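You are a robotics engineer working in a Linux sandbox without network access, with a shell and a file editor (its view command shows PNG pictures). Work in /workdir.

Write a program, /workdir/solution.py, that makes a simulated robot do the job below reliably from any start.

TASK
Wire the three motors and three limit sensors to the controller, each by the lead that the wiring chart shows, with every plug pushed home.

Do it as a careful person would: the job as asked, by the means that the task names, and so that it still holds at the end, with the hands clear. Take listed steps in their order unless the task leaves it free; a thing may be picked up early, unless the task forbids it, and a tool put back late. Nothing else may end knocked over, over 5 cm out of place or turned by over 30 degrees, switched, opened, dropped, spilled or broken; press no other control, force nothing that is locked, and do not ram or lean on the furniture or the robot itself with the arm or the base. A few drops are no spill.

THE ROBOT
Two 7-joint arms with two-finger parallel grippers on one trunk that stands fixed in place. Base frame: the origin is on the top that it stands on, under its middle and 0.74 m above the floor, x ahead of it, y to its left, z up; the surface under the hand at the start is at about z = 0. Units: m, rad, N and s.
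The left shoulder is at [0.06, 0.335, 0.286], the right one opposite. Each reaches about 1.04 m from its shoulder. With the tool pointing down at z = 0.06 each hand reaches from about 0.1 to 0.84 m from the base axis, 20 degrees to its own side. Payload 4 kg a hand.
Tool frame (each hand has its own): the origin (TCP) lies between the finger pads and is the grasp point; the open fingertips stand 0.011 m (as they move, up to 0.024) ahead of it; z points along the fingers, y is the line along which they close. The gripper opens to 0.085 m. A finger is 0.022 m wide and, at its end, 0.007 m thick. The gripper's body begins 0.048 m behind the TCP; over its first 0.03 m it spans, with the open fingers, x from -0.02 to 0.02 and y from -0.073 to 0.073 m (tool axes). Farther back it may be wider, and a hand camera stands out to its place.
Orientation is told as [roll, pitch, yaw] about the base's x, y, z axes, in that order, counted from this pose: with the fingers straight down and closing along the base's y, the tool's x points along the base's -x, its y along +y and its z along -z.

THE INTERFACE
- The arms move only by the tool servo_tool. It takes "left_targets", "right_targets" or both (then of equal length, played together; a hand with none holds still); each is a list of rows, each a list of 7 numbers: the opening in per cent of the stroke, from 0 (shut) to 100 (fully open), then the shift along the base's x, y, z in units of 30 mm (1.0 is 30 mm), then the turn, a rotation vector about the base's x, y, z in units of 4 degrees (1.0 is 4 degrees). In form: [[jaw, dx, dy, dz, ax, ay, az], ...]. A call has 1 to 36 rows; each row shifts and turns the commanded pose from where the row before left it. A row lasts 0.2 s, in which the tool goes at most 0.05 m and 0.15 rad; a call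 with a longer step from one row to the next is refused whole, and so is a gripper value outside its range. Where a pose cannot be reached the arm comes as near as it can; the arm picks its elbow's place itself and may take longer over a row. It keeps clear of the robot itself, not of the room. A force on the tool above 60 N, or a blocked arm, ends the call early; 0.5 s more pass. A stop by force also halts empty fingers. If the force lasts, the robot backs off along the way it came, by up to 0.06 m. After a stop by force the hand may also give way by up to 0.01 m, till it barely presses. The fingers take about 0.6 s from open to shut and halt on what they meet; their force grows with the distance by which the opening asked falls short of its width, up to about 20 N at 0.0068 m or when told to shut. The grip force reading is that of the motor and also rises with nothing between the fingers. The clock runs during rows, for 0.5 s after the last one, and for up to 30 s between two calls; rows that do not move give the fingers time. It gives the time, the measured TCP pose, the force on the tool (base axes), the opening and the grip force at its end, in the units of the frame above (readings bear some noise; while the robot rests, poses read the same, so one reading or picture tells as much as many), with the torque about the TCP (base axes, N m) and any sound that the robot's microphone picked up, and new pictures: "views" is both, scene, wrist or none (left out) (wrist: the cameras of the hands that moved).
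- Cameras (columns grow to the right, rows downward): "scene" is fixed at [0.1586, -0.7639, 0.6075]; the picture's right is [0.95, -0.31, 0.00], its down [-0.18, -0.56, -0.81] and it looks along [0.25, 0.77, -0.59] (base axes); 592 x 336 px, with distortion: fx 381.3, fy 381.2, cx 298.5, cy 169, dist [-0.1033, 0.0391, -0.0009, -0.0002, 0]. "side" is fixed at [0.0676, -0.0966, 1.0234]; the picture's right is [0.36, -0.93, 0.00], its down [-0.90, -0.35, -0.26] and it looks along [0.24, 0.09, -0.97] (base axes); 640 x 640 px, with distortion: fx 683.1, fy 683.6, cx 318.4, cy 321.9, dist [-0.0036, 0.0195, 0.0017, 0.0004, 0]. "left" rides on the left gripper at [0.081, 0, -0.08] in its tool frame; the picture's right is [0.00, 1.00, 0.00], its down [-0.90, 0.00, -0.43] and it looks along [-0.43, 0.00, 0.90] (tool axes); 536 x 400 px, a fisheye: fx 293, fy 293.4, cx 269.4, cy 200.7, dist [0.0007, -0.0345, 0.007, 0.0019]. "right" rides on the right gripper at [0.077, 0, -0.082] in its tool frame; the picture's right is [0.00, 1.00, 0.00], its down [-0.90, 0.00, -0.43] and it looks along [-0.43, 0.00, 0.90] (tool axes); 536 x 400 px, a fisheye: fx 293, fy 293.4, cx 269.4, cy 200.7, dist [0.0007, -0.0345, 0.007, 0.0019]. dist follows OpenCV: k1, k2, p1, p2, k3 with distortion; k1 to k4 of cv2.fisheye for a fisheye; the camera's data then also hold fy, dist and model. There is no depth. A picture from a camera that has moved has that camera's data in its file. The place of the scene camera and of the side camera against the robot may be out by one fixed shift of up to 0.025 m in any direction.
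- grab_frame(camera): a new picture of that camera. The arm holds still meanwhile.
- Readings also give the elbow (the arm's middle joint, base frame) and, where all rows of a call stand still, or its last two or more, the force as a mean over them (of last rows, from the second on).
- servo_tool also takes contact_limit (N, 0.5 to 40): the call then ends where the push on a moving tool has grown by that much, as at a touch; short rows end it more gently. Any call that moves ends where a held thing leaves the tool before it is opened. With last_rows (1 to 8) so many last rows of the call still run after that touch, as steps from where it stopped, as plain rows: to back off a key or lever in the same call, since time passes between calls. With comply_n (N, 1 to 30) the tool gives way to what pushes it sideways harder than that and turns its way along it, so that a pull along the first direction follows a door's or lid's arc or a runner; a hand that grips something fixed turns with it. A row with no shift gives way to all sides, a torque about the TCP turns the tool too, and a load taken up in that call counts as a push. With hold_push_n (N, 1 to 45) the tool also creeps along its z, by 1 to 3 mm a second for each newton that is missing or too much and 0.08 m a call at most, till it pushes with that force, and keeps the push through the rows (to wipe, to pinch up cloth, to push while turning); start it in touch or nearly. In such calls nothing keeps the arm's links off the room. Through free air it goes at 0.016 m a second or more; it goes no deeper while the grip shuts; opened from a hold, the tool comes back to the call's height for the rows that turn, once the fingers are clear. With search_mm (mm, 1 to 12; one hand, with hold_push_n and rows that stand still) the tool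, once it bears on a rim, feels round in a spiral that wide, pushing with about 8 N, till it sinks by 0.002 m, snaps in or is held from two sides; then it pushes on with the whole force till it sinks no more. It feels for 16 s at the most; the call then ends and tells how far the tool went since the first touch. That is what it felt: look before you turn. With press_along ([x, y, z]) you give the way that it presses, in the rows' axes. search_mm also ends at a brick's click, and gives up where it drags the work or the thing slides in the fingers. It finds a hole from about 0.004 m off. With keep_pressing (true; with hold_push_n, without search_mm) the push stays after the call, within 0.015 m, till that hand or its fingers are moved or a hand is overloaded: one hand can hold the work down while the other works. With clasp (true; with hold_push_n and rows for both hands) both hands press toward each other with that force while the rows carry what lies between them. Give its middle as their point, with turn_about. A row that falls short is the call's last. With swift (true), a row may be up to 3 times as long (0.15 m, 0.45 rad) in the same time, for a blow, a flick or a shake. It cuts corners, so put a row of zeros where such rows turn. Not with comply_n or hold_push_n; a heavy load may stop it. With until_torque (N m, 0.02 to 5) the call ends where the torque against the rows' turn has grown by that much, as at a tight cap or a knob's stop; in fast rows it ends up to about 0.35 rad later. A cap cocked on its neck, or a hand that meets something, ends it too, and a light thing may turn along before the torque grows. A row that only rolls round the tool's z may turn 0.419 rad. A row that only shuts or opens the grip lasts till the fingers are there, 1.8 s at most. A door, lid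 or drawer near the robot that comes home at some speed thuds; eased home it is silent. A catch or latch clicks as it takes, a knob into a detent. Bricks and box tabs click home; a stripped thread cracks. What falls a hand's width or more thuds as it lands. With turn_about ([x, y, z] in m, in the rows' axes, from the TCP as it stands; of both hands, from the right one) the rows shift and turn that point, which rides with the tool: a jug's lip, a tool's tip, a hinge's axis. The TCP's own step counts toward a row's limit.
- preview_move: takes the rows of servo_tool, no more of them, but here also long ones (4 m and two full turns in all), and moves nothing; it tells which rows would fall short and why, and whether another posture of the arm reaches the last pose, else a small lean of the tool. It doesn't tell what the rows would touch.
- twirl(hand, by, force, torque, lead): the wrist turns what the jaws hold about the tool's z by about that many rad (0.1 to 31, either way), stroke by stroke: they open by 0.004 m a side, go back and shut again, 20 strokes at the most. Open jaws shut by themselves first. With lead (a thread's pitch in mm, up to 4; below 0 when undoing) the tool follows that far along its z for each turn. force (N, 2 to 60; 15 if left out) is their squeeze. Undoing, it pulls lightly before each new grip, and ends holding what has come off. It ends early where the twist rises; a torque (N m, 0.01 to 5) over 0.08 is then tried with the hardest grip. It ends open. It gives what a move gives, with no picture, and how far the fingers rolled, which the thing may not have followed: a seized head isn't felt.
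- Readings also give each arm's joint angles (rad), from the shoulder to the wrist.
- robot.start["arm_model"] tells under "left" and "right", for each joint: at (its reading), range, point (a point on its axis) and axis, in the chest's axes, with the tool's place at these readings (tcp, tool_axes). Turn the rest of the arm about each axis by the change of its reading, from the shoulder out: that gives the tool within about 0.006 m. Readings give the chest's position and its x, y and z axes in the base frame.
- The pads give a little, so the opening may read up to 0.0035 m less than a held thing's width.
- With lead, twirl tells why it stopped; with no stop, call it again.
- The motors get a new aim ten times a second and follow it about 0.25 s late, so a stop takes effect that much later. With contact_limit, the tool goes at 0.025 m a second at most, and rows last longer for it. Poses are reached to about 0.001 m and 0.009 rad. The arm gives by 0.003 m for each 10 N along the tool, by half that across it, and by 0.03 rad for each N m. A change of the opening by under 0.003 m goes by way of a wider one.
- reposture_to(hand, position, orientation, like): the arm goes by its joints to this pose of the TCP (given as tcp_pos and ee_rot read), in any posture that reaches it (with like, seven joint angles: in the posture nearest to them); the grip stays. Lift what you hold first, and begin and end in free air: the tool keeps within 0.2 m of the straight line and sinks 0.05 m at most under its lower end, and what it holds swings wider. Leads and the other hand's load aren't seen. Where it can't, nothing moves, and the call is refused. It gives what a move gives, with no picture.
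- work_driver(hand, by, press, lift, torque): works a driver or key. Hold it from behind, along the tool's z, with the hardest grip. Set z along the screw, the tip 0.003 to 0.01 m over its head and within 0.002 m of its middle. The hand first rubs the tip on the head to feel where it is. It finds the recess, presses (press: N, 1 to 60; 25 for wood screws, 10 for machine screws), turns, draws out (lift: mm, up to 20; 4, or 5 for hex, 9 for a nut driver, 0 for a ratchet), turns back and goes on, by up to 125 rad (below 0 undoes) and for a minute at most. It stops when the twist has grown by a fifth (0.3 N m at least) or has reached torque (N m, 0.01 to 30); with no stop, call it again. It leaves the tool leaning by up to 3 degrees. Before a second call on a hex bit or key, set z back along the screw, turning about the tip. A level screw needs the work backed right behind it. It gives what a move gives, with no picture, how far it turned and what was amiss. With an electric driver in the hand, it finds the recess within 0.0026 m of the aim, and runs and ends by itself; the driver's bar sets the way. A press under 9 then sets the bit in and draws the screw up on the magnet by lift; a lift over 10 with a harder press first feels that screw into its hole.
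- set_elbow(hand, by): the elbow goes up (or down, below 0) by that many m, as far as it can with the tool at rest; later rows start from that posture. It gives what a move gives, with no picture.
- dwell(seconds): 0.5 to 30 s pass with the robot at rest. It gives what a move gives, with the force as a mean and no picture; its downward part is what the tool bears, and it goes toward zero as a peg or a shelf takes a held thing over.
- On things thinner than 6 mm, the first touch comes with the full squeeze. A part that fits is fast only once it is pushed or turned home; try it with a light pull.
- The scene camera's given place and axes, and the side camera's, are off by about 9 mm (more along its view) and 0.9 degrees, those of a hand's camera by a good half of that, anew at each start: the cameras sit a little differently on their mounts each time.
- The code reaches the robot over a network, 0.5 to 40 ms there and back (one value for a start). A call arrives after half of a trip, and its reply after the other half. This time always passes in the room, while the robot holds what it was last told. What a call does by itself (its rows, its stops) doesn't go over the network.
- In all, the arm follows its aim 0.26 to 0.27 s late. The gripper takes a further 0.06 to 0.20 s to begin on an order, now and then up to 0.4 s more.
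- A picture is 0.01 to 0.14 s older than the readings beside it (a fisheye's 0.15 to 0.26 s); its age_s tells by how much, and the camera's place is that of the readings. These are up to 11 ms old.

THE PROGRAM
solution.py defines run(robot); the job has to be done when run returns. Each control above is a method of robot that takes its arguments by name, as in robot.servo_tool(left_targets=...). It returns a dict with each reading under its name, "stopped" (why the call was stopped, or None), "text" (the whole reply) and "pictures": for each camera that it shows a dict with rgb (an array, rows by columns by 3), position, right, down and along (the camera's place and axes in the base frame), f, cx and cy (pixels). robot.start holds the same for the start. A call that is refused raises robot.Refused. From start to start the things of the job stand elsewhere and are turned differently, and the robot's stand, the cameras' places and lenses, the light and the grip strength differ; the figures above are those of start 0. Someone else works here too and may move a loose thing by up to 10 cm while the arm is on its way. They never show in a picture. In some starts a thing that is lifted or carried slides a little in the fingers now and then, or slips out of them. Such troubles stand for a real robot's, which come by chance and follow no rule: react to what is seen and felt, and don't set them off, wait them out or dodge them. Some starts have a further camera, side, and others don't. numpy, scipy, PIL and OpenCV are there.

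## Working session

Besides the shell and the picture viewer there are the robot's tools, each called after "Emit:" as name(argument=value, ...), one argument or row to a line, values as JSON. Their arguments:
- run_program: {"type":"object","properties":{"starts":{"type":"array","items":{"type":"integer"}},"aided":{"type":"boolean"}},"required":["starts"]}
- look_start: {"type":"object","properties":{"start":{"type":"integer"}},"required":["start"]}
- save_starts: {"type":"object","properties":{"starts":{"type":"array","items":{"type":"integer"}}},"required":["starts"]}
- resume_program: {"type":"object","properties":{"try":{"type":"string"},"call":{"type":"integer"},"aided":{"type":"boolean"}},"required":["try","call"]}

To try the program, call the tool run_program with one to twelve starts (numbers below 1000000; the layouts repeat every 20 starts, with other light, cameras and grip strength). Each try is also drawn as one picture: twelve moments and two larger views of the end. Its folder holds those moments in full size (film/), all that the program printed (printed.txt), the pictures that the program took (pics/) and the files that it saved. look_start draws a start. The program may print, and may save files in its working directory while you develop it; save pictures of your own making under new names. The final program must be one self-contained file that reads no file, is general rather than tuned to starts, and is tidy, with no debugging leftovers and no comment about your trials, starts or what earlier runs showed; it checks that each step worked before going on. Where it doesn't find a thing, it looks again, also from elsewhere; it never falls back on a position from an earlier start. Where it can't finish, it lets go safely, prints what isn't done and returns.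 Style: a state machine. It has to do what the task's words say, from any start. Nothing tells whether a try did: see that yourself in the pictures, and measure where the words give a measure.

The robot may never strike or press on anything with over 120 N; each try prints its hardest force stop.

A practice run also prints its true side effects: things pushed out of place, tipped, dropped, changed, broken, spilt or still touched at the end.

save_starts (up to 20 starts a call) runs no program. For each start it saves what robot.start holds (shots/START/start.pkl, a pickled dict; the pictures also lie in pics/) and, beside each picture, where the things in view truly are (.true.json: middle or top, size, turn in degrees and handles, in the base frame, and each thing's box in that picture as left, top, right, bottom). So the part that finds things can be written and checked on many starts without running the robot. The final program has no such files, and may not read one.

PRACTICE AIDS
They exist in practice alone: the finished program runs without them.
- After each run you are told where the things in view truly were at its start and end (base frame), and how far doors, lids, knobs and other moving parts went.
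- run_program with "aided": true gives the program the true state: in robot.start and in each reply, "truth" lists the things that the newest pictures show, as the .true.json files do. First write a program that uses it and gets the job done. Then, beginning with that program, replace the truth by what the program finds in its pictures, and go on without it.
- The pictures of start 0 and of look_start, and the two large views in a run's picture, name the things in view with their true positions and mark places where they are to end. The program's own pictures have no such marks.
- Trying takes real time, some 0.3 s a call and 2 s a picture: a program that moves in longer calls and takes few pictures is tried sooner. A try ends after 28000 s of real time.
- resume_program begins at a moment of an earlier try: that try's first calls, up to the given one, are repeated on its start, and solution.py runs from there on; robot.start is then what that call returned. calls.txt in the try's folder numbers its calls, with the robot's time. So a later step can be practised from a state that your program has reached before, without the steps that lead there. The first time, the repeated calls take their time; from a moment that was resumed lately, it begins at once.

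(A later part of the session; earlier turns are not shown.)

View /workdir/v/a.png

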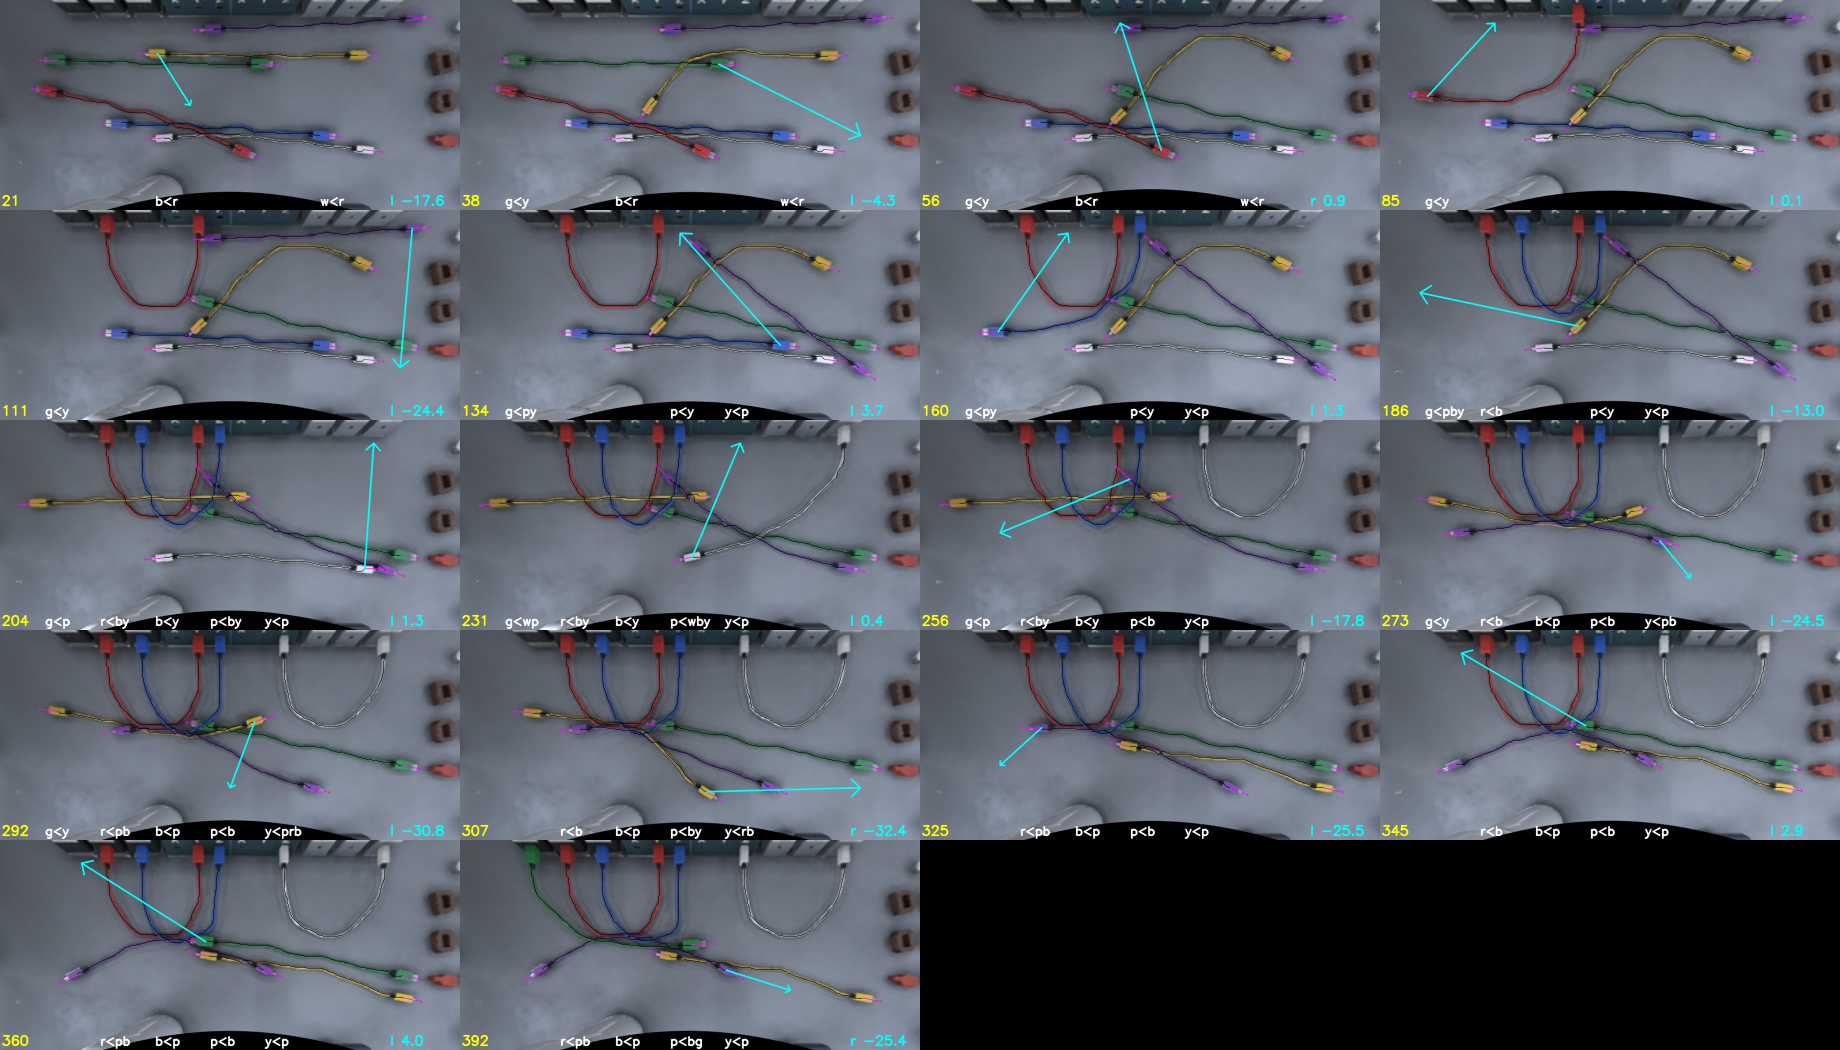

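View /workdir/v/b.png

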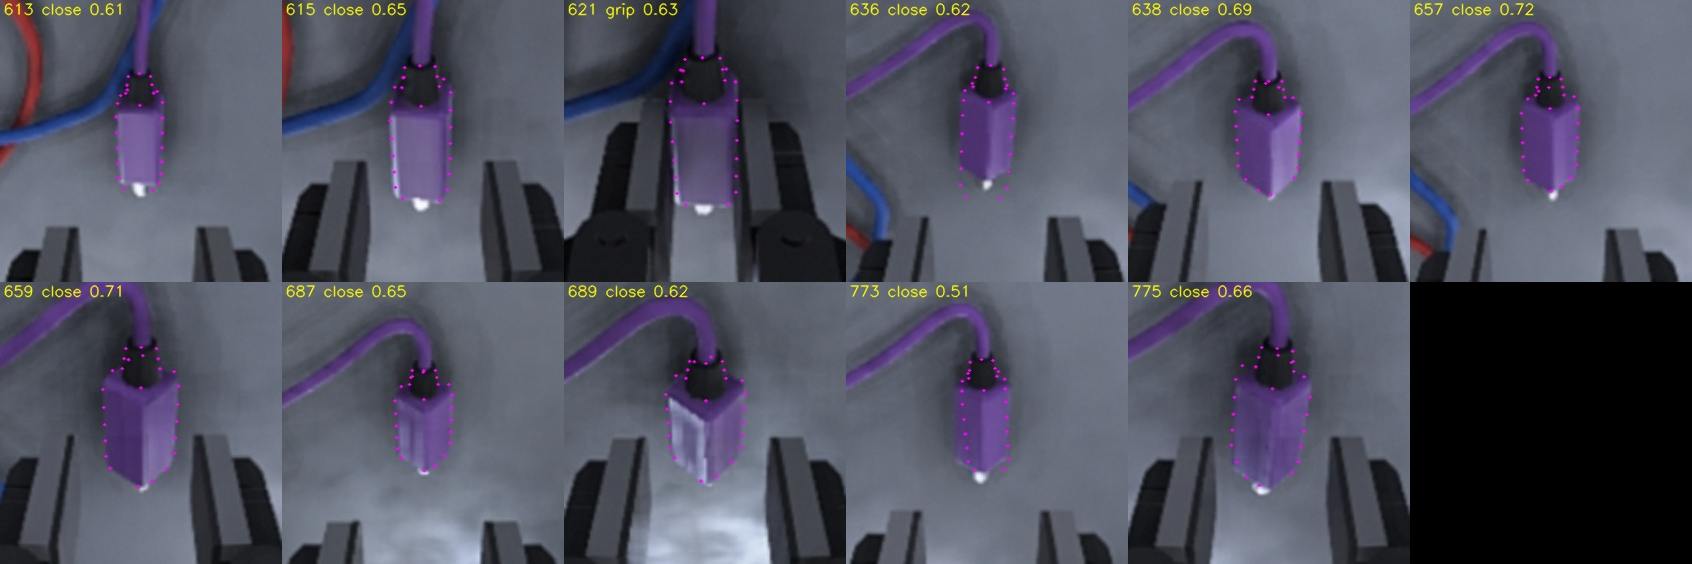

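```bash
cd /workdir; ls; wc -l src/*.py; cat src/10_head.py src/70_plan.py
```

```text
__pycache__
dev
pics
runs
shots
solution.py
src
src_bak_022
src_bak_023
start0
v
  191 src/10_head.py
   89 src/20_row.py
  153 src/30_plugs.py
  114 src/40_leads.py
  146 src/50_arm.py
  218 src/60_hand.py
   85 src/70_plan.py
  309 src/75_bench.py
  449 src/80_job.py
 1754 total
"""Wires three motors and three limit sensors to the controller, as the wiring chart shows.

The hand cameras are calibrated on the sockets and the chart is read. Then one plug after the
other is found, picked up, measured in the fingers, pushed home and checked. A plug that cannot
be taken where it lies is first moved to a better place. Lengths are in m, angles in rad.
"""
from collections import Counter, namedtuple
from enum import Enum
from itertools import permutations, product

import cv2
import numpy as np
from scipy.ndimage import maximum_filter1d
from scipy.optimize import least_squares
from scipy.sparse import csr_matrix
from scipy.sparse.csgraph import dijkstra
from scipy.spatial import cKDTree
from scipy.spatial.transform import Rotation

DEG = np.pi / 180
EX, EY, EZ = np.eye(3)
HANDS = ("left", "right")

# The two kinds of plug: a coloured body with a metal tip in front and a black boot behind.
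PlugKind = namedtuple("PlugKind", "width height tip_length cable")
BLADE = PlugKind(width=0.018, height=0.016, tip_length=0.013, cable=0.006)
PIN = PlugKind(width=0.014, height=0.014, tip_length=0.010, cable=0.0045)
BODY_LENGTH, BOOT_LENGTH, CABLE_LENGTH = 0.032, 0.010, 0.35
BOOT_WIDTHS = (0.0098, 0.0066)
TINTS = {"red": (2, 0.62), "yellow": (46, 0.75), "green": (131, 0.54), "blue": (222, 0.62), "purple": (279, 0.45)}
COLOURS = (*TINTS, "white")     # a tint is a hue in degrees and a saturation

# The sockets lie in one upright plane that faces the robot. Offsets run along y from the
# controller's middle; greys are those of the face, the rim and the opening; line is the chart's.
Socket = namedtuple("Socket", "name offset kind greys line on_controller")
MOTOR_GREYS, CONTROLLER_GREYS, SENSOR_GREYS = (40, 110, 27), (68, 135, 32), (140, 140, 45)
SOCKETS = (
    [Socket(f"{a} MOTOR", 0.297 - 0.066 * i, BLADE, MOTOR_GREYS, i, False) for i, a in enumerate("XYZ")]
    + [Socket(f"MOTORS {a}", 0.1 - 0.04 * i, BLADE, CONTROLLER_GREYS, i, True) for i, a in enumerate("XYZ")]
    + [Socket(f"LIMITS {a}", -0.02 - 0.04 * i, PIN, CONTROLLER_GREYS, 3 + i, True) for i, a in enumerate("XYZ")]
    + [Socket(f"{a} LIMIT", -0.167 - 0.06 * i, PIN, SENSOR_GREYS, 3 + i, False) for i, a in enumerate("XYZ")]
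)
SOCKET_HEIGHT, DEVICE_HEIGHT, DEVICE_DEPTH = 0.033, 0.078, 0.06
SOCKET_PLAY = 0.0007        # a plug rests so far below its opening's middle
ROW_SPAN = (-0.312, 0.327)
CHART_FOOT, CHART_LEAN = 0.083, 30 * DEG        # the chart's board stands behind the devices
CHART_TOP_LINE, CHART_PITCH = 0.253, 0.0315     # measured up along the board

STROKE = 0.085
FINGER_THICKNESS, FINGER_WIDTH = 0.007, 0.022
FINGERTIP = 0.0238          # ahead of the TCP, at the openings that the plugs need
TOOL_DOWN = np.diag([-1.0, 1.0, -1.0])
JOINT_SPEED = 0.35          # rad/s, when the arm goes by its joints


# ---------------------------------------------------------------- geometry

def turn(axis, angle):
    """Rotation matrices about a base axis (0, 1 or 2), for one angle or an array of them."""
    c, s = np.cos(angle), np.sin(angle)
    i, j = (axis + 1) % 3, (axis + 2) % 3
    m = np.zeros(np.shape(angle) + (3, 3))
    m[..., axis, axis], m[..., i, i], m[..., j, j], m[..., j, i], m[..., i, j] = 1, c, c, s, -s
    return m


def attitude(yaw=0.0, pitch=0.0, roll=0.0):
    return turn(2, yaw) @ turn(1, pitch) @ turn(0, roll)


def rotvec(matrix):
    return Rotation.from_matrix(matrix).as_rotvec()


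def from_rotvec(vector):
    return Rotation.from_rotvec(vector).as_matrix()


def wrap(angle):
    return (angle + np.pi) % (2 * np.pi) - np.pi


def norm(v):
    return np.linalg.norm(v, axis=-1)


def ramp(value, start, end):
    """0 up to the start, 1 from the end on."""
    return np.clip((value - start) / (end - start), 0, 1)


def unit(v):
    return v / np.maximum(norm(v), 1e-12)[..., None]


class Pose:
    """A place p and axes R (columns)."""

    def __init__(self, p, R):
        self.p, self.R = np.array(p, float), np.array(R, float)

    def __matmul__(self, other):
        return Pose(self.p + self.R @ other.p, self.R @ other.R)

    def inverse(self):
        return Pose(-self.R.T @ self.p, self.R.T)

    def shifted(self, shift):
        return Pose(self.p + shift, self.R)

    def apply(self, points):
        return np.asarray(points) @ self.R.T + self.p

    @property
    def yaw(self):
        return np.arctan2(self.R[1, 0], self.R[0, 0])


def hand_pose(p, yaw=0.0, tilt=0.0, roll=0.0):
    """The fingers point down, and by tilt ahead; the camera trails behind."""
    return Pose(p, attitude(yaw, -tilt, roll) @ TOOL_DOWN)


def seat(row, socket):
    """The pose of a plug that is home in a socket."""
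    return row @ Pose([-BODY_LENGTH / 2, socket.offset, 0], np.eye(3))


class View:
    """One picture of a hand camera (a fisheye) with the pose it was taken from."""

    def __init__(self, picture, pose=None):
        self.picture, self.rgb = picture, np.ascontiguousarray(picture["rgb"][..., :3])
        self.pose = pose or self.stated_pose(picture)
        self.focal = np.array([picture["f"], picture.get("fy", picture["f"])])
        self.centre = np.array([picture["cx"], picture["cy"]])
        self.lens = np.r_[np.asarray(picture["dist"], float)[3::-1], 1.0]

    @staticmethod
    def stated_pose(picture):
        u, _, v = np.linalg.svd(np.array([picture["right"], picture["down"], picture["along"]]).T)
        return Pose(picture["position"], u @ v)

    def project(self, points):
        q = (np.asarray(points) - self.pose.p) @ self.pose.R
        r = np.hypot(q[..., 0], q[..., 1]) + 1e-12
        angle = np.minimum(np.arctan2(r, q[..., 2]), 1.6)
        return q[..., :2] * (angle * np.polyval(self.lens, angle ** 2) / r)[..., None] * self.focal + self.centre

    def rays(self, pixels):
        m = (np.asarray(pixels, float) - self.centre) / self.focal
        angle = d = norm(m) + 1e-12
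        for _ in range(6):
            angle = d / np.polyval(self.lens, angle ** 2)
        return np.concatenate([m * (np.sin(angle) / d)[..., None], np.cos(angle)[..., None]], -1) @ self.pose.R.T

    def on_level(self, pixels, z):
        rays = self.rays(pixels)
        return self.pose.p + rays * ((z - self.pose.p[2]) / np.minimum(rays[..., 2], -1e-3))[..., None]

    def inside(self, pixels, border=4):
        height, width = self.rgb.shape[:2]
        u, v = pixels[..., 0], pixels[..., 1]
        return ((u > border) & (u < width - border) & (v > border) & (v < height - border)
                & (norm((pixels - self.centre) / self.focal) < 1.01))

    def sample(self, points, image=None):
        """The image's values where a 2-D array of points is seen."""
        pixels = self.project(points).astype(np.float32)
        return cv2.remap(self.rgb if image is None else image, pixels[..., 0], pixels[..., 1], cv2.INTER_LINEAR)


def grid(origin, across, down, columns, rows):
    return (np.asarray(origin, float) + np.arange(columns)[None, :, None] * across
            + np.arange(rows)[:, None, None] * down)


def best_match(scores):
    """Column and row (with fractions) and height of the highest score; None at the border."""
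    row, column = np.unravel_index(scores.argmax(), scores.shape)
    if not (0 < row < scores.shape[0] - 1 and 0 < column < scores.shape[1] - 1):
        return None

    def vertex(a, b, c):
        return (a - c) / (2 * (a - 2 * b + c) - 1e-9)
    return (column + vertex(*scores[row, column - 1:column + 2]),
            row + vertex(*scores[row - 1:row + 2, column]), scores[row, column])


def correlate(image, template):
    return cv2.matchTemplate(image.astype(np.float32), template.astype(np.float32), cv2.TM_CCOEFF_NORMED)
# ---------------------------------------------------------------- grasps

Grasp = namedtuple("Grasp", "cost pose opening")
FAR_HOVER, NEAR_HOVER = 0.075, 0.025     # back along the tool from a grasp
CARRY_HEIGHT = 0.06


def backed(pose, distance):
    return pose.shifted(-distance * pose.R[:, 2])


def lowest_point(pose, opening):
    return pose.apply(hand_outline(opening))[:, 2].min()


def laid(plug):
    """The plug's pose with its sides upright, and flat on the table unless it is clearly propped up."""
    p, pitch = plug.pose.p, -np.arcsin(plug.pose.R[2, 0])
    if p[2] < plug.kind.height / 2 + 0.003 and abs(pitch) < 4 * DEG:
        p, pitch = [p[0], p[1], plug.kind.height / 2], 0.0
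    return Pose(p, attitude(plug.pose.yaw, pitch))


class Surroundings:
    """What lies on and beside a plug, on a level grid in the plug's own axes."""

    def __init__(self, sight, plug):
        self.kind, pose = plug.kind, laid(plug)
        local = grid([-0.05, -0.05, 0], 0.002 * EX, 0.002 * EY, 51, 51)
        self.x, self.y, self.side = local[..., 0], abs(local[..., 1]), np.sign(local[..., 1])
        ground = Pose([*pose.p[:2], 0.004], turn(2, pose.yaw)).apply(local)
        foreign = sight.clutter(ground, [colour for colour in COLOURS if colour != plug.colour])
        foreign = cv2.morphologyEx(foreign, cv2.MORPH_OPEN, np.ones((2, 1)))
        self.cables = np.where(self.y > plug.kind.width / 2 + 0.008, sight.clutter(ground), foreign)
        loose = pose.p[2] < SOCKET_HEIGHT - 0.006       # a plug in a socket is above all cables
        self.cables *= loose
        self.plugs = cv2.morphologyEx(self.cables, cv2.MORPH_OPEN, cv2.getStructuringElement(cv2.MORPH_ELLIPSE, (7, 7)))
        on_top = (abs(self.x) < BODY_LENGTH / 2 - 0.002) & (self.y < plug.kind.width / 2 - 0.002)
        top = pose.apply(local + plug.kind.height / 2 * EZ)
        tinted = np.max([sight.level(colour, top) for colour in TINTS if colour != plug.colour], axis=0) > 0.3
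        self.cover = loose & on_top & (sight.level(plug.colour, top) < 0.3) & (tinted | (sight.level("white", top) > 0.9))

    def under_fingers(self, along, opening):
        """The shares of the fingers' way that are taken by cables (right, left), by other plugs, and by things on the plug."""
        band = abs(self.x - along) < FINGER_WIDTH / 2 + 0.002
        beside = band & (self.y > self.kind.width / 2) & (self.y < opening / 2 + FINGER_THICKNESS + 0.002)
        cables = np.array([self.cables[beside & (self.side == side)].mean() for side in (-1, 1)])
        return cables, self.plugs[beside].mean(), self.cover[band & (self.y < 0.005)].mean()


def grasps(plug, sight, room):
    """Ways to set the fingers round a plug, best first. Near the devices the hand has to lean away."""
    pose, kind, surroundings, found = laid(plug), plug.kind, Surroundings(sight, plug), []
    for along, spare in product((-0.002, -0.008, 0.003), (0.012, 0.007)):
        opening = kind.width + spare
        cables, plugs, cover = surroundings.under_fingers(along, opening)
        hindrance = 2 * cables.sum() + 40 * plugs + 60 * cover + 150 * abs(along + 0.002) + (spare < 0.01)
        corners = hand_outline(opening)
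        floor = np.where(np.where(corners[:, 1] < 0, *cables) > 0.04, 0.0065, 0.0015).clip(pose.p[2] - kind.height / 2)
        for tilt, roll in product((5, 11, 22, 32, -15, -28), (0, -8, 8, -15, 15)):
            hand = pose @ Pose(along * EX, turn(0, roll * DEG) @ turn(1, -tilt * DEG) @ TOOL_DOWN)
            hand = backed(hand, np.max(floor - hand.apply(corners)[:, 2]) / -hand.R[2, 2])
            bite = kind.height / 2 - pose.inverse().apply(hand.apply(FINGERTIP * EZ))[2]
            gap = room.hand_gap(hand.p, hand.R, opening)
            cost = (hindrance + 0.12 * abs(roll) + 0.04 * abs(tilt - 11) + 500 * max(0.009 - bite, 0)
                    + 500 * max(0.004 - gap, 0))
            if gap > 0.0015 and bite > 0.0035 and cost < 10:
                found.append(Grasp(cost, hand, opening))
    return sorted(found, key=lambda grasp: grasp.cost)


def swing(start, goal, pivot):
    """The turn that takes a plug from one pose to another without curling its cable, which comes from a pivot."""
    before, after = heading(start.p[:2] - pivot), heading(goal.p[:2] - pivot)
    return wrap(goal.yaw - after) + wrap(after - before) - wrap(start.yaw - before)


def carry_path(start, goal, pivot, face):
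    """The poses of a plug on its way to above a goal: up, slackening its cable, and clear of the devices."""
    clear = np.array([face - 0.075, np.inf, np.inf])
    lifted = np.minimum(np.r_[start.p[:2] + 0.02 * unit(pivot - start.p[:2]), CARRY_HEIGHT], clear)
    above = np.r_[goal.p[:2], CARRY_HEIGHT]
    arrival = np.minimum(above, clear)
    halfway = Pose((lifted + arrival) / 2, turn(2, swing(start, goal, pivot) / 2) @ start.R)
    return [start.shifted(0.025 * EZ), Pose(lifted, start.R), halfway, Pose(arrival, goal.R), Pose(above, goal.R)]
```

```bash
cd /workdir; cat src/75_bench.py
```

```text
# ---------------------------------------------------------------- choosing the next move

# A move takes a plug to a goal: a socket's seat, or a place on the table. Its cable comes from the pivot.
Move = namedtuple("Move", "cost plug goal socket pivot")
# A stroke rakes a cable aside with the shut fingers, from behind a spot on it along that pose's y.
Stroke = namedtuple("Stroke", "cost colour spot length")
Plan = namedtuple("Plan", "cost hand move grasp poses")


class Bench:
    """What is known of the leads, and which move comes next.

    A wired lead hangs in a loop in front of its sockets. A loose lead caught under such a loop
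    would tear it out when it is wired in turn, so the loop's ground is cleared first.
    """
    MOST_SHIFTS, MOST_FAILURES = 7, 10          # for one lead
    TETHER = 0.31                               # from where a plugged lead meets the table to its free plug

    def __init__(self, room, chart):
        self.room, self.chart = room, chart
        self.kinds = {colour: self.sockets(colour)[0].kind for colour in chart}
        self.leads, self.sight, self.grasps, self.stuck = {}, None, {}, []      # from the last survey
        self.target = None                                                      # the colour in work
        self.shifts, self.failures = Counter(), Counter()
        self.troubles, self.laid = [], []                                       # plugs as they gave trouble, or were laid down
        self.places = grid([room.face - 0.33, room.middle - 0.34], 0.015 * EX[:2], 0.02 * EY[:2], 17, 38).reshape(-1, 2)

    def sockets(self, colour):
        return [socket for socket in SOCKETS if self.chart[socket.line] == colour]

    def open_sockets(self, colour):
        return [socket for socket in self.sockets(colour) if socket not in self.room.filled]

    def seats(self, colour):
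        return [seat(self.room.row, socket) for socket in self.sockets(colour) if socket in self.room.filled]

    def wanted(self):
        return [colour for colour in self.chart if self.open_sockets(colour) and self.failures[colour] < self.MOST_FAILURES]

    def update(self, table):
        self.leads = table.leads(self.kinds, {colour: self.seats(colour) for colour in self.chart})
        self.sight = table.overview
        plugs = [plug for lead in self.leads.values() for plug in lead.plugs if plug]
        self.grasps = {plug: grasps(plug, self.sight, self.room) for plug in plugs
                       if self.count_at(self.troubles, plug.colour, plug.pose.p[:2]) < 1.5}
        self.stuck = [plug for plug in plugs if not self.grasps.get(plug)]

    def missing(self):
        """The leads to be wired of which no loose plug is seen."""
        return [colour for colour in self.wanted() if colour not in self.leads or not any(self.leads[colour].plugs)]

    def may_snag(self, colour):
        return colour in self.leads and any(self.seats(other) for other in self.leads[colour].covers)

    def note_trouble(self, plug):
        self.failures[plug.colour] += 1
        self.troubles.append(plug)

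    def note_impasse(self):
        """Gives all plugs a new chance, which counts against their leads."""
        self.failures.update(3 * self.wanted())
        self.shifts, self.troubles = Counter(), []

    @staticmethod
    def count_at(plugs, colour, places):
        return sum(ramp(norm(places - plug.pose.p[:2]), 0.04, 0.015) for plug in plugs if plug.colour == colour)

    # ---- costs, for many places at once

    def intrusion(self, colour, points):
        """How far points lie within the ground that a lead will cover once it is wired."""
        ys = [self.room.middle + socket.offset for socket in self.sockets(colour)]
        radius = np.ptp(ys) / 2
        centre = self.room.face - BODY_LENGTH - BOOT_LENGTH - (CABLE_LENGTH - np.pi * radius) / 2
        return radius + 0.008 - np.hypot((centre - points[..., 0]).clip(0), points[..., 1] - np.mean(ys))

    def awkwardness(self, colour, places):
        """The cost of a plug lying at each of the places, to be taken later."""
        room, (x, y) = self.room, places.T
        others = [lead for lead in self.leads.values() if lead.colour != colour]
        cables = np.vstack([np.zeros((0, 2))] + [lead.line for lead in others])
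        plugs = [plug.pose.p[:2] for lead in others for plug in lead.plugs if plug]
        beyond = np.max([room.middle - 0.34 - y, y - room.edge + 0.08, max(room.face - 0.32, 0.14) - x], axis=0)
        return (200 * beyond.clip(0) + 10 * ramp(room.face - x, 0.06, 0.02)
                + 2 * ramp(nearest(places, cables), 0.03, 0.012) + 3 * ramp(nearest(places, plugs), 0.05, 0.025)
                + 3 * ramp(nearest(places, room.columns), 0.22, 0.12)
                + 4 * self.count_at(self.troubles + self.stuck, colour, places))

    def restlessness(self, plug, pivot, places):
        """The cost of a plug not staying where it is laid: a thick, plugged lead that points back springs out straight."""
        springs = plug.kind is BLADE and bool(self.seats(plug.colour))
        return 14 * springs * ramp(abs(heading(pivot - places)), 52 * DEG, 36 * DEG) + 3 * self.count_at(self.laid, plug.colour, places)

    def entanglement(self, colours, lines):
        """The cost of each of the lines (points, n, 2) meeting the leads of these colours."""
        return sum((7 if self.open_sockets(colour) else 12) * ramp(nearest(lines, self.leads[colour].line).min(0), 0.03, 0.012)
                   for colour in colours)

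    def crossings(self, colours, start, goals):
        """The cost of the ways from a start to each goal passing the leads of these colours."""
        return self.entanglement(colours, start + np.linspace(0, 1, 24)[:, None, None] * (goals - start))

    def disorder(self, lead, lines):
        """The cost of a lead lying along each of the lines (points, n, 2)."""
        anchored = bool(self.seats(lead.colour))
        cost = sum(self.awkwardness(lead.colour, ends) for ends in (lines[0], lines[-1])[anchored:])
        for other in [other for other in self.leads.values() if other is not lead]:
            wired, plugs = not self.open_sockets(other.colour), [plug.pose.p[:2] for plug in other.plugs if plug]
            is_target, is_cover = other.colour == self.target, other.colour in lead.covers
            matters = (lead.colour == self.target or wired) if is_cover else is_target
            cost += (1 if matters else 0.02 if wired else 0.12) * self.entanglement([other.colour], lines)
            cost += (6 if is_target else 2) * ramp(nearest(lines, plugs).min(0), 0.035, 0.02)
            if not anchored:
                depth = (self.intrusion(other.colour, lines) + 0.035).clip(0)
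                weight = 1 if is_target or (wired and is_cover) else 0.05 if wired else 0.15
                cost += weight * (50 * depth.max(0) + 150 * depth.mean(0))
        return cost

    def outcome(self, lead, index, goals):
        """By how much the disorder grows when one point of a lead's line is taken to each of the goals."""
        cost, lines, shares = 3 * norm(goals - lead.line[index]), [], np.linspace(0, 1, 18)[:, None, None]
        for part, fixed in ((lead.line[index::-1], bool(self.seats(lead.colour))), (lead.line[index:], False)):
            if len(part) > 3:
                part = resampled(part, len(shares))
                start, end, length = part[0], part[-1], arc_lengths(part)[-1]
                span, chord = norm(end - goals), norm(end - start)
                trailing = goals + unit(end - goals) * (span if fixed else span.clip(max=length))[:, None]
                bow = (part[:, None] - start - shares * (end - start)) * ramp(span - chord, 0.15, 0)[:, None]
                lines.append(goals + shares * (trailing - goals) + bow)
                cost += 25 * (chord - 0.1 * fixed - span).clip(0) + 2 * norm(trailing - end)
                cost += np.where(fixed & (span > self.TETHER), np.inf, 0)
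            else:
                lines.append(goals[None])
        return (cost + self.disorder(lead, np.vstack([lines[0][::-1], lines[1]]))
                - self.disorder(lead, resampled(lead.line, 24)[:, None]))

    # ---- the moves that a lead offers

    def wirings(self, lead):
        row, sockets = self.room.row, self.open_sockets(lead.colour)
        for (end, plug), socket in product(enumerate(lead.plugs), sockets):
            if not self.grasps.get(plug):
                continue
            goal, pivot = seat(row, socket), lead.line[end - 1]
            foot = goal.p[:2] - [0.085, 0]
            cost = float(np.sum(self.crossings(lead.covers, plug.pose.p[:2], foot[None])))
            if len(sockets) == 1:
                pivot = np.array([self.room.face, self.seats(lead.colour)[0].p[1]])
            else:
                tail = foot + unit(pivot - foot) * min(norm(pivot - foot), self.TETHER)
                second = seat(row, sockets[sockets[0] is socket])
                later = swing(Pose([*tail, 0], turn(2, heading(tail - foot))), second, np.array([self.room.face, foot[1]]))
                cost += (20 * (self.TETHER - norm(tail - foot)) + self.awkwardness(lead.colour, tail[None])[0]
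                         + 6 * max(abs(later) - 140 * DEG, 0) + np.sum(self.crossings(lead.covers, foot, tail[None])))
                if not self.grasps.get(lead.plugs[end - 1]):
                    cost += 12 * ramp(norm(tail - pivot), 0.12, 0.06)
            yield Move(cost + 6 * max(abs(swing(plug.pose, goal, pivot)) - 140 * DEG, 0), plug, goal, socket, pivot)

    def resting_yaw(self, lead, plug, pivot, place):
        """The way a plug has to point at a place so that its cable's slack lies in one bow and does not twist it."""
        bow = wrap(plug.pose.yaw - heading(plug.pose.p[:2] - pivot))
        for seated in self.seats(lead.colour):      # it had best curve toward its other socket
            bow += 0.5 * np.sign(seated.p[1] - self.room.middle - self.open_sockets(lead.colour)[0].offset)
        slack = 1 - norm(place - pivot) / min(0.95 * arc_lengths(lead.line)[-1], 0.4)
        return heading(place - pivot) + np.sign(bow) * np.sqrt(4.5 * np.clip(slack, 0, 0.55))

    def shiftings(self, lead):
        places = self.places
        for end, plug in enumerate(lead.plugs):
            if not self.grasps.get(plug):
                continue
            start, pivot = plug.pose.p[:2], lead.line[end - 1]
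            costs = (self.outcome(lead, -end, places) + self.crossings(lead.covers, start, places) + self.restlessness(plug, pivot, places)
                     + 2 * abs(wrap(heading(places - pivot) - heading(start - pivot))) ** 2)
            costs[norm(places - start) < 0.04] = np.inf
            for _ in range(24):
                best = costs.argmin()
                goal = Pose([*places[best], lead.kind.height / 2], turn(2, self.resting_yaw(lead, plug, pivot, places[best])))
                if np.isfinite(costs[best]):
                    yield Move(costs[best] + len(lead.covers), plug, goal, None, pivot)
                costs[norm(places - places[best]) < 0.03] = np.inf

    def strokes(self, lead):
        arcs, others = arc_lengths(lead.line), [colour for colour in self.leads if colour != lead.colour]
        for arc, side, length in product(np.arange(0.05, arcs[-1] - 0.045, 0.03), (-1, 1), (0.06, 0.1)):
            behind, index, ahead = np.searchsorted(arcs, arc + np.array([-0.02, 0, 0.02]))
            spot = Pose([*lead.line[index], 0], turn(2, heading(side * (lead.line[ahead] - lead.line[behind]))))
            start, goal = spot.apply([-0.012 * EY, length * EY])[:, :2]
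            cost = self.outcome(lead, index, goal[None]) + 0.5 * self.crossings(others, start, goal[None])
            if self.seats(lead.colour):             # a plugged lead may also swing round as a whole
                root, end = lead.line[[0, -1]]
                swung = root + turn(2, heading(goal - root) - heading(start - root))[:2, :2] @ (end - root)
                cost += 0.5 * np.diff(self.awkwardness(lead.colour, np.array([end, swung]))).clip(0)
            if np.isfinite(cost[0]) and goal[0] < self.room.face - 0.04:
                yield Stroke(cost[0] + 4, lead.colour, spot, length)

    def refuges(self, move, held):
        """Poses near by in which a held plug can be laid down, best first."""
        found, costs = [], (self.awkwardness(move.plug.colour, self.places) + 20 * norm(self.places - held.p[:2])
                            + 0.3 * self.restlessness(move.plug, move.pivot, self.places)
                            + 40 * (norm(self.places - move.pivot) - norm(held.p[:2] - move.pivot)).clip(0))
        for _ in range(16):
            best = costs.argmin()
            found += [(costs[best] + 1.5 * abs(yaw), Pose([*self.places[best], move.plug.kind.height / 2], turn(2, held.yaw + yaw)))
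                      for yaw in np.array([0, 35, -35, 70, -70]) * DEG]
            costs[norm(self.places - self.places[best]) < 0.03] = np.inf
        return [pose for _, pose in sorted(found, key=lambda refuge: refuge[0])]

    # ---- what the hands can do of them

    def route(self, move, grasp):
        """The hand's poses from above a plug till it is at its goal; None where the hand would not fit in."""
        hold = laid(move.plug).inverse() @ grasp.pose
        hold = Pose(np.zeros(3), turn(0, -np.arctan2(hold.R[2, 1], hold.R[1, 1]))) @ hold
        last = move.goal @ hold
        if self.room.hand_gap(last.p, last.R, grasp.opening) < 0.003:
            return None
        path = carry_path(grasp.pose @ hold.inverse(), move.goal.shifted(-0.02 * EX * bool(move.socket)), move.pivot, self.room.face)
        carried = [] if is_seated(move) else [pose @ hold for pose in path]
        return [backed(grasp.pose, FAR_HOVER), grasp.pose, *carried, last, backed(last, 0.04)]

    def plan_move(self, move, options, hands):
        """The cheapest of the grasps with which one of the hands can make a move; or None."""
        best = None
        for extra, hand in zip((0.0, 1.5), hands):
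            tried = Counter()
            for grasp in options:
                cost, lean = move.cost + 0.5 * (grasp.cost + extra), tuple(grasp.pose.R[:, 2].round(1))
                if len(tried) == 12 or (best and cost > best.cost):
                    break
                poses = not tried[lean] and self.route(move, grasp)
                if poses and all(hand.arm.reaches(pose) for pose in poses):
                    tried[lean] += 1
                    if hand.ways(poses, grasp.opening):
                        best = Plan(cost, hand, move, grasp, poses)
                        break
        return best

    def plan_push(self, socket, gap, hands):
        """Takes hold of a plug that stands out from its socket by a gap."""
        goal = seat(self.room.row, socket)
        plug = Plug(self.chart[socket.line], socket.kind, goal.shifted(-gap * EX))
        return self.plan_move(Move(0, plug, goal, socket, goal.p[:2] - [0.3, 0]), grasps(plug, self.sight, self.room), hands)

    def plan_stroke(self, stroke, hands):
        """Sets the fingers down behind the cable as far as the devices allow, leaning no more than they call for."""
        for reach, lean, yaw in product((0.012, 0.008, 0.004, 0.0), (0, 15, 30, 38), (0, 180)):
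            down = Pose(np.zeros(3), turn(0, -lean * DEG) @ turn(2, yaw * DEG) @ TOOL_DOWN)
            edge = down.apply(FINGERTIP * EZ) + FINGER_THICKNESS * turn(0, -lean * DEG) @ EY
            down = stroke.spot @ down.shifted(-edge - reach * EY)
            if self.room.hand_gap(down.p, down.R, 0) > 0.002:
                end = down.shifted((stroke.length + reach) * stroke.spot.R[:, 1])
                poses = [backed(down, 0.05), down, end, end.shifted(0.05 * EZ)]
                for hand in hands:
                    if self.room.hand_gap(end.p, end.R, 0) > 0.005 and hand.ways(poses, 0):
                        return Plan(stroke.cost + 200 * (0.012 - reach), hand, stroke, None, poses)
        return None

    def within_reach(self, pose, hands):
        """Whether a plug that lies so could be taken for wiring."""
        return any(hand.ways([hand_pose([*pose.p[:2], 0.028], pose.yaw, tilt * DEG)], 0.02)
                   for tilt, hand in product((11, 30, -20), hands))

    def best_plan(self, moves, hands):
        best = None
        for move in sorted(moves, key=lambda move: move.cost)[:120]:
            if best and move.cost > best.cost - 0.5:
                break
            if isinstance(move, Stroke):
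                plan = self.plan_stroke(move, hands)
            else:
                plan = (move.socket or self.within_reach(move.goal, hands)) and self.plan_move(move, self.grasps[move.plug], hands)
            if plan and (best is None or plan.cost < best.cost):
                best = plan
        return best

    def clearing(self, leads, hands, limit):
        """The best way to move one of these leads, at a cost below the limit."""
        return self.best_plan([move for lead in leads if self.shifts[lead.colour] < self.MOST_SHIFTS
                               for move in (*self.shiftings(lead), *self.strokes(lead)) if move.cost < limit], hands)

    def intruders(self, lead):
        return [other for other in self.leads.values() if other is not lead and self.open_sockets(other.colour)
                and self.intrusion(lead.colour, other.line).max() > 0]

    def next_plan(self, hands):
        """Works on the lead that is readiest: clears its ground, frees its plugs, and wires it."""
        def unreadiness(lead):
            return (3 * len(self.intruders(lead)) + 2 * len(lead.covers) + 2 * self.failures[lead.colour]
                    + 0.5 * min([16] + [move.cost for move in self.wirings(lead)])
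                    - 20 * len(self.seats(lead.colour)) - 3 * (lead.colour == self.target))
        for lead in sorted((self.leads[colour] for colour in self.wanted() if colour in self.leads), key=unreadiness):
            self.target = lead.colour
            plan = self.clearing(self.intruders(lead), hands, -1)
            dbg("target", lead.colour, round(unreadiness(lead), 1), [other.colour for other in self.intruders(lead)], plan and round(plan.cost, 1))  #DEV
            if plan is None:
                plan = self.best_plan(self.wirings(lead), hands)
                if plan is None or plan.cost > 6.5:
                    self.stuck += [plug for plug in lead.plugs if plug and not plan]
                    covers = [self.leads[colour] for colour in lead.covers if self.open_sockets(colour)]
                    plan = self.clearing([lead, *covers], hands, -1 if plan else 20) or plan
            if plan:
                return plan
        return None


def is_seated(move):
    """Whether the move's plug already sits in its socket."""
    return move.socket is not None and norm(move.plug.pose.p - move.goal.p) < 0.015
```

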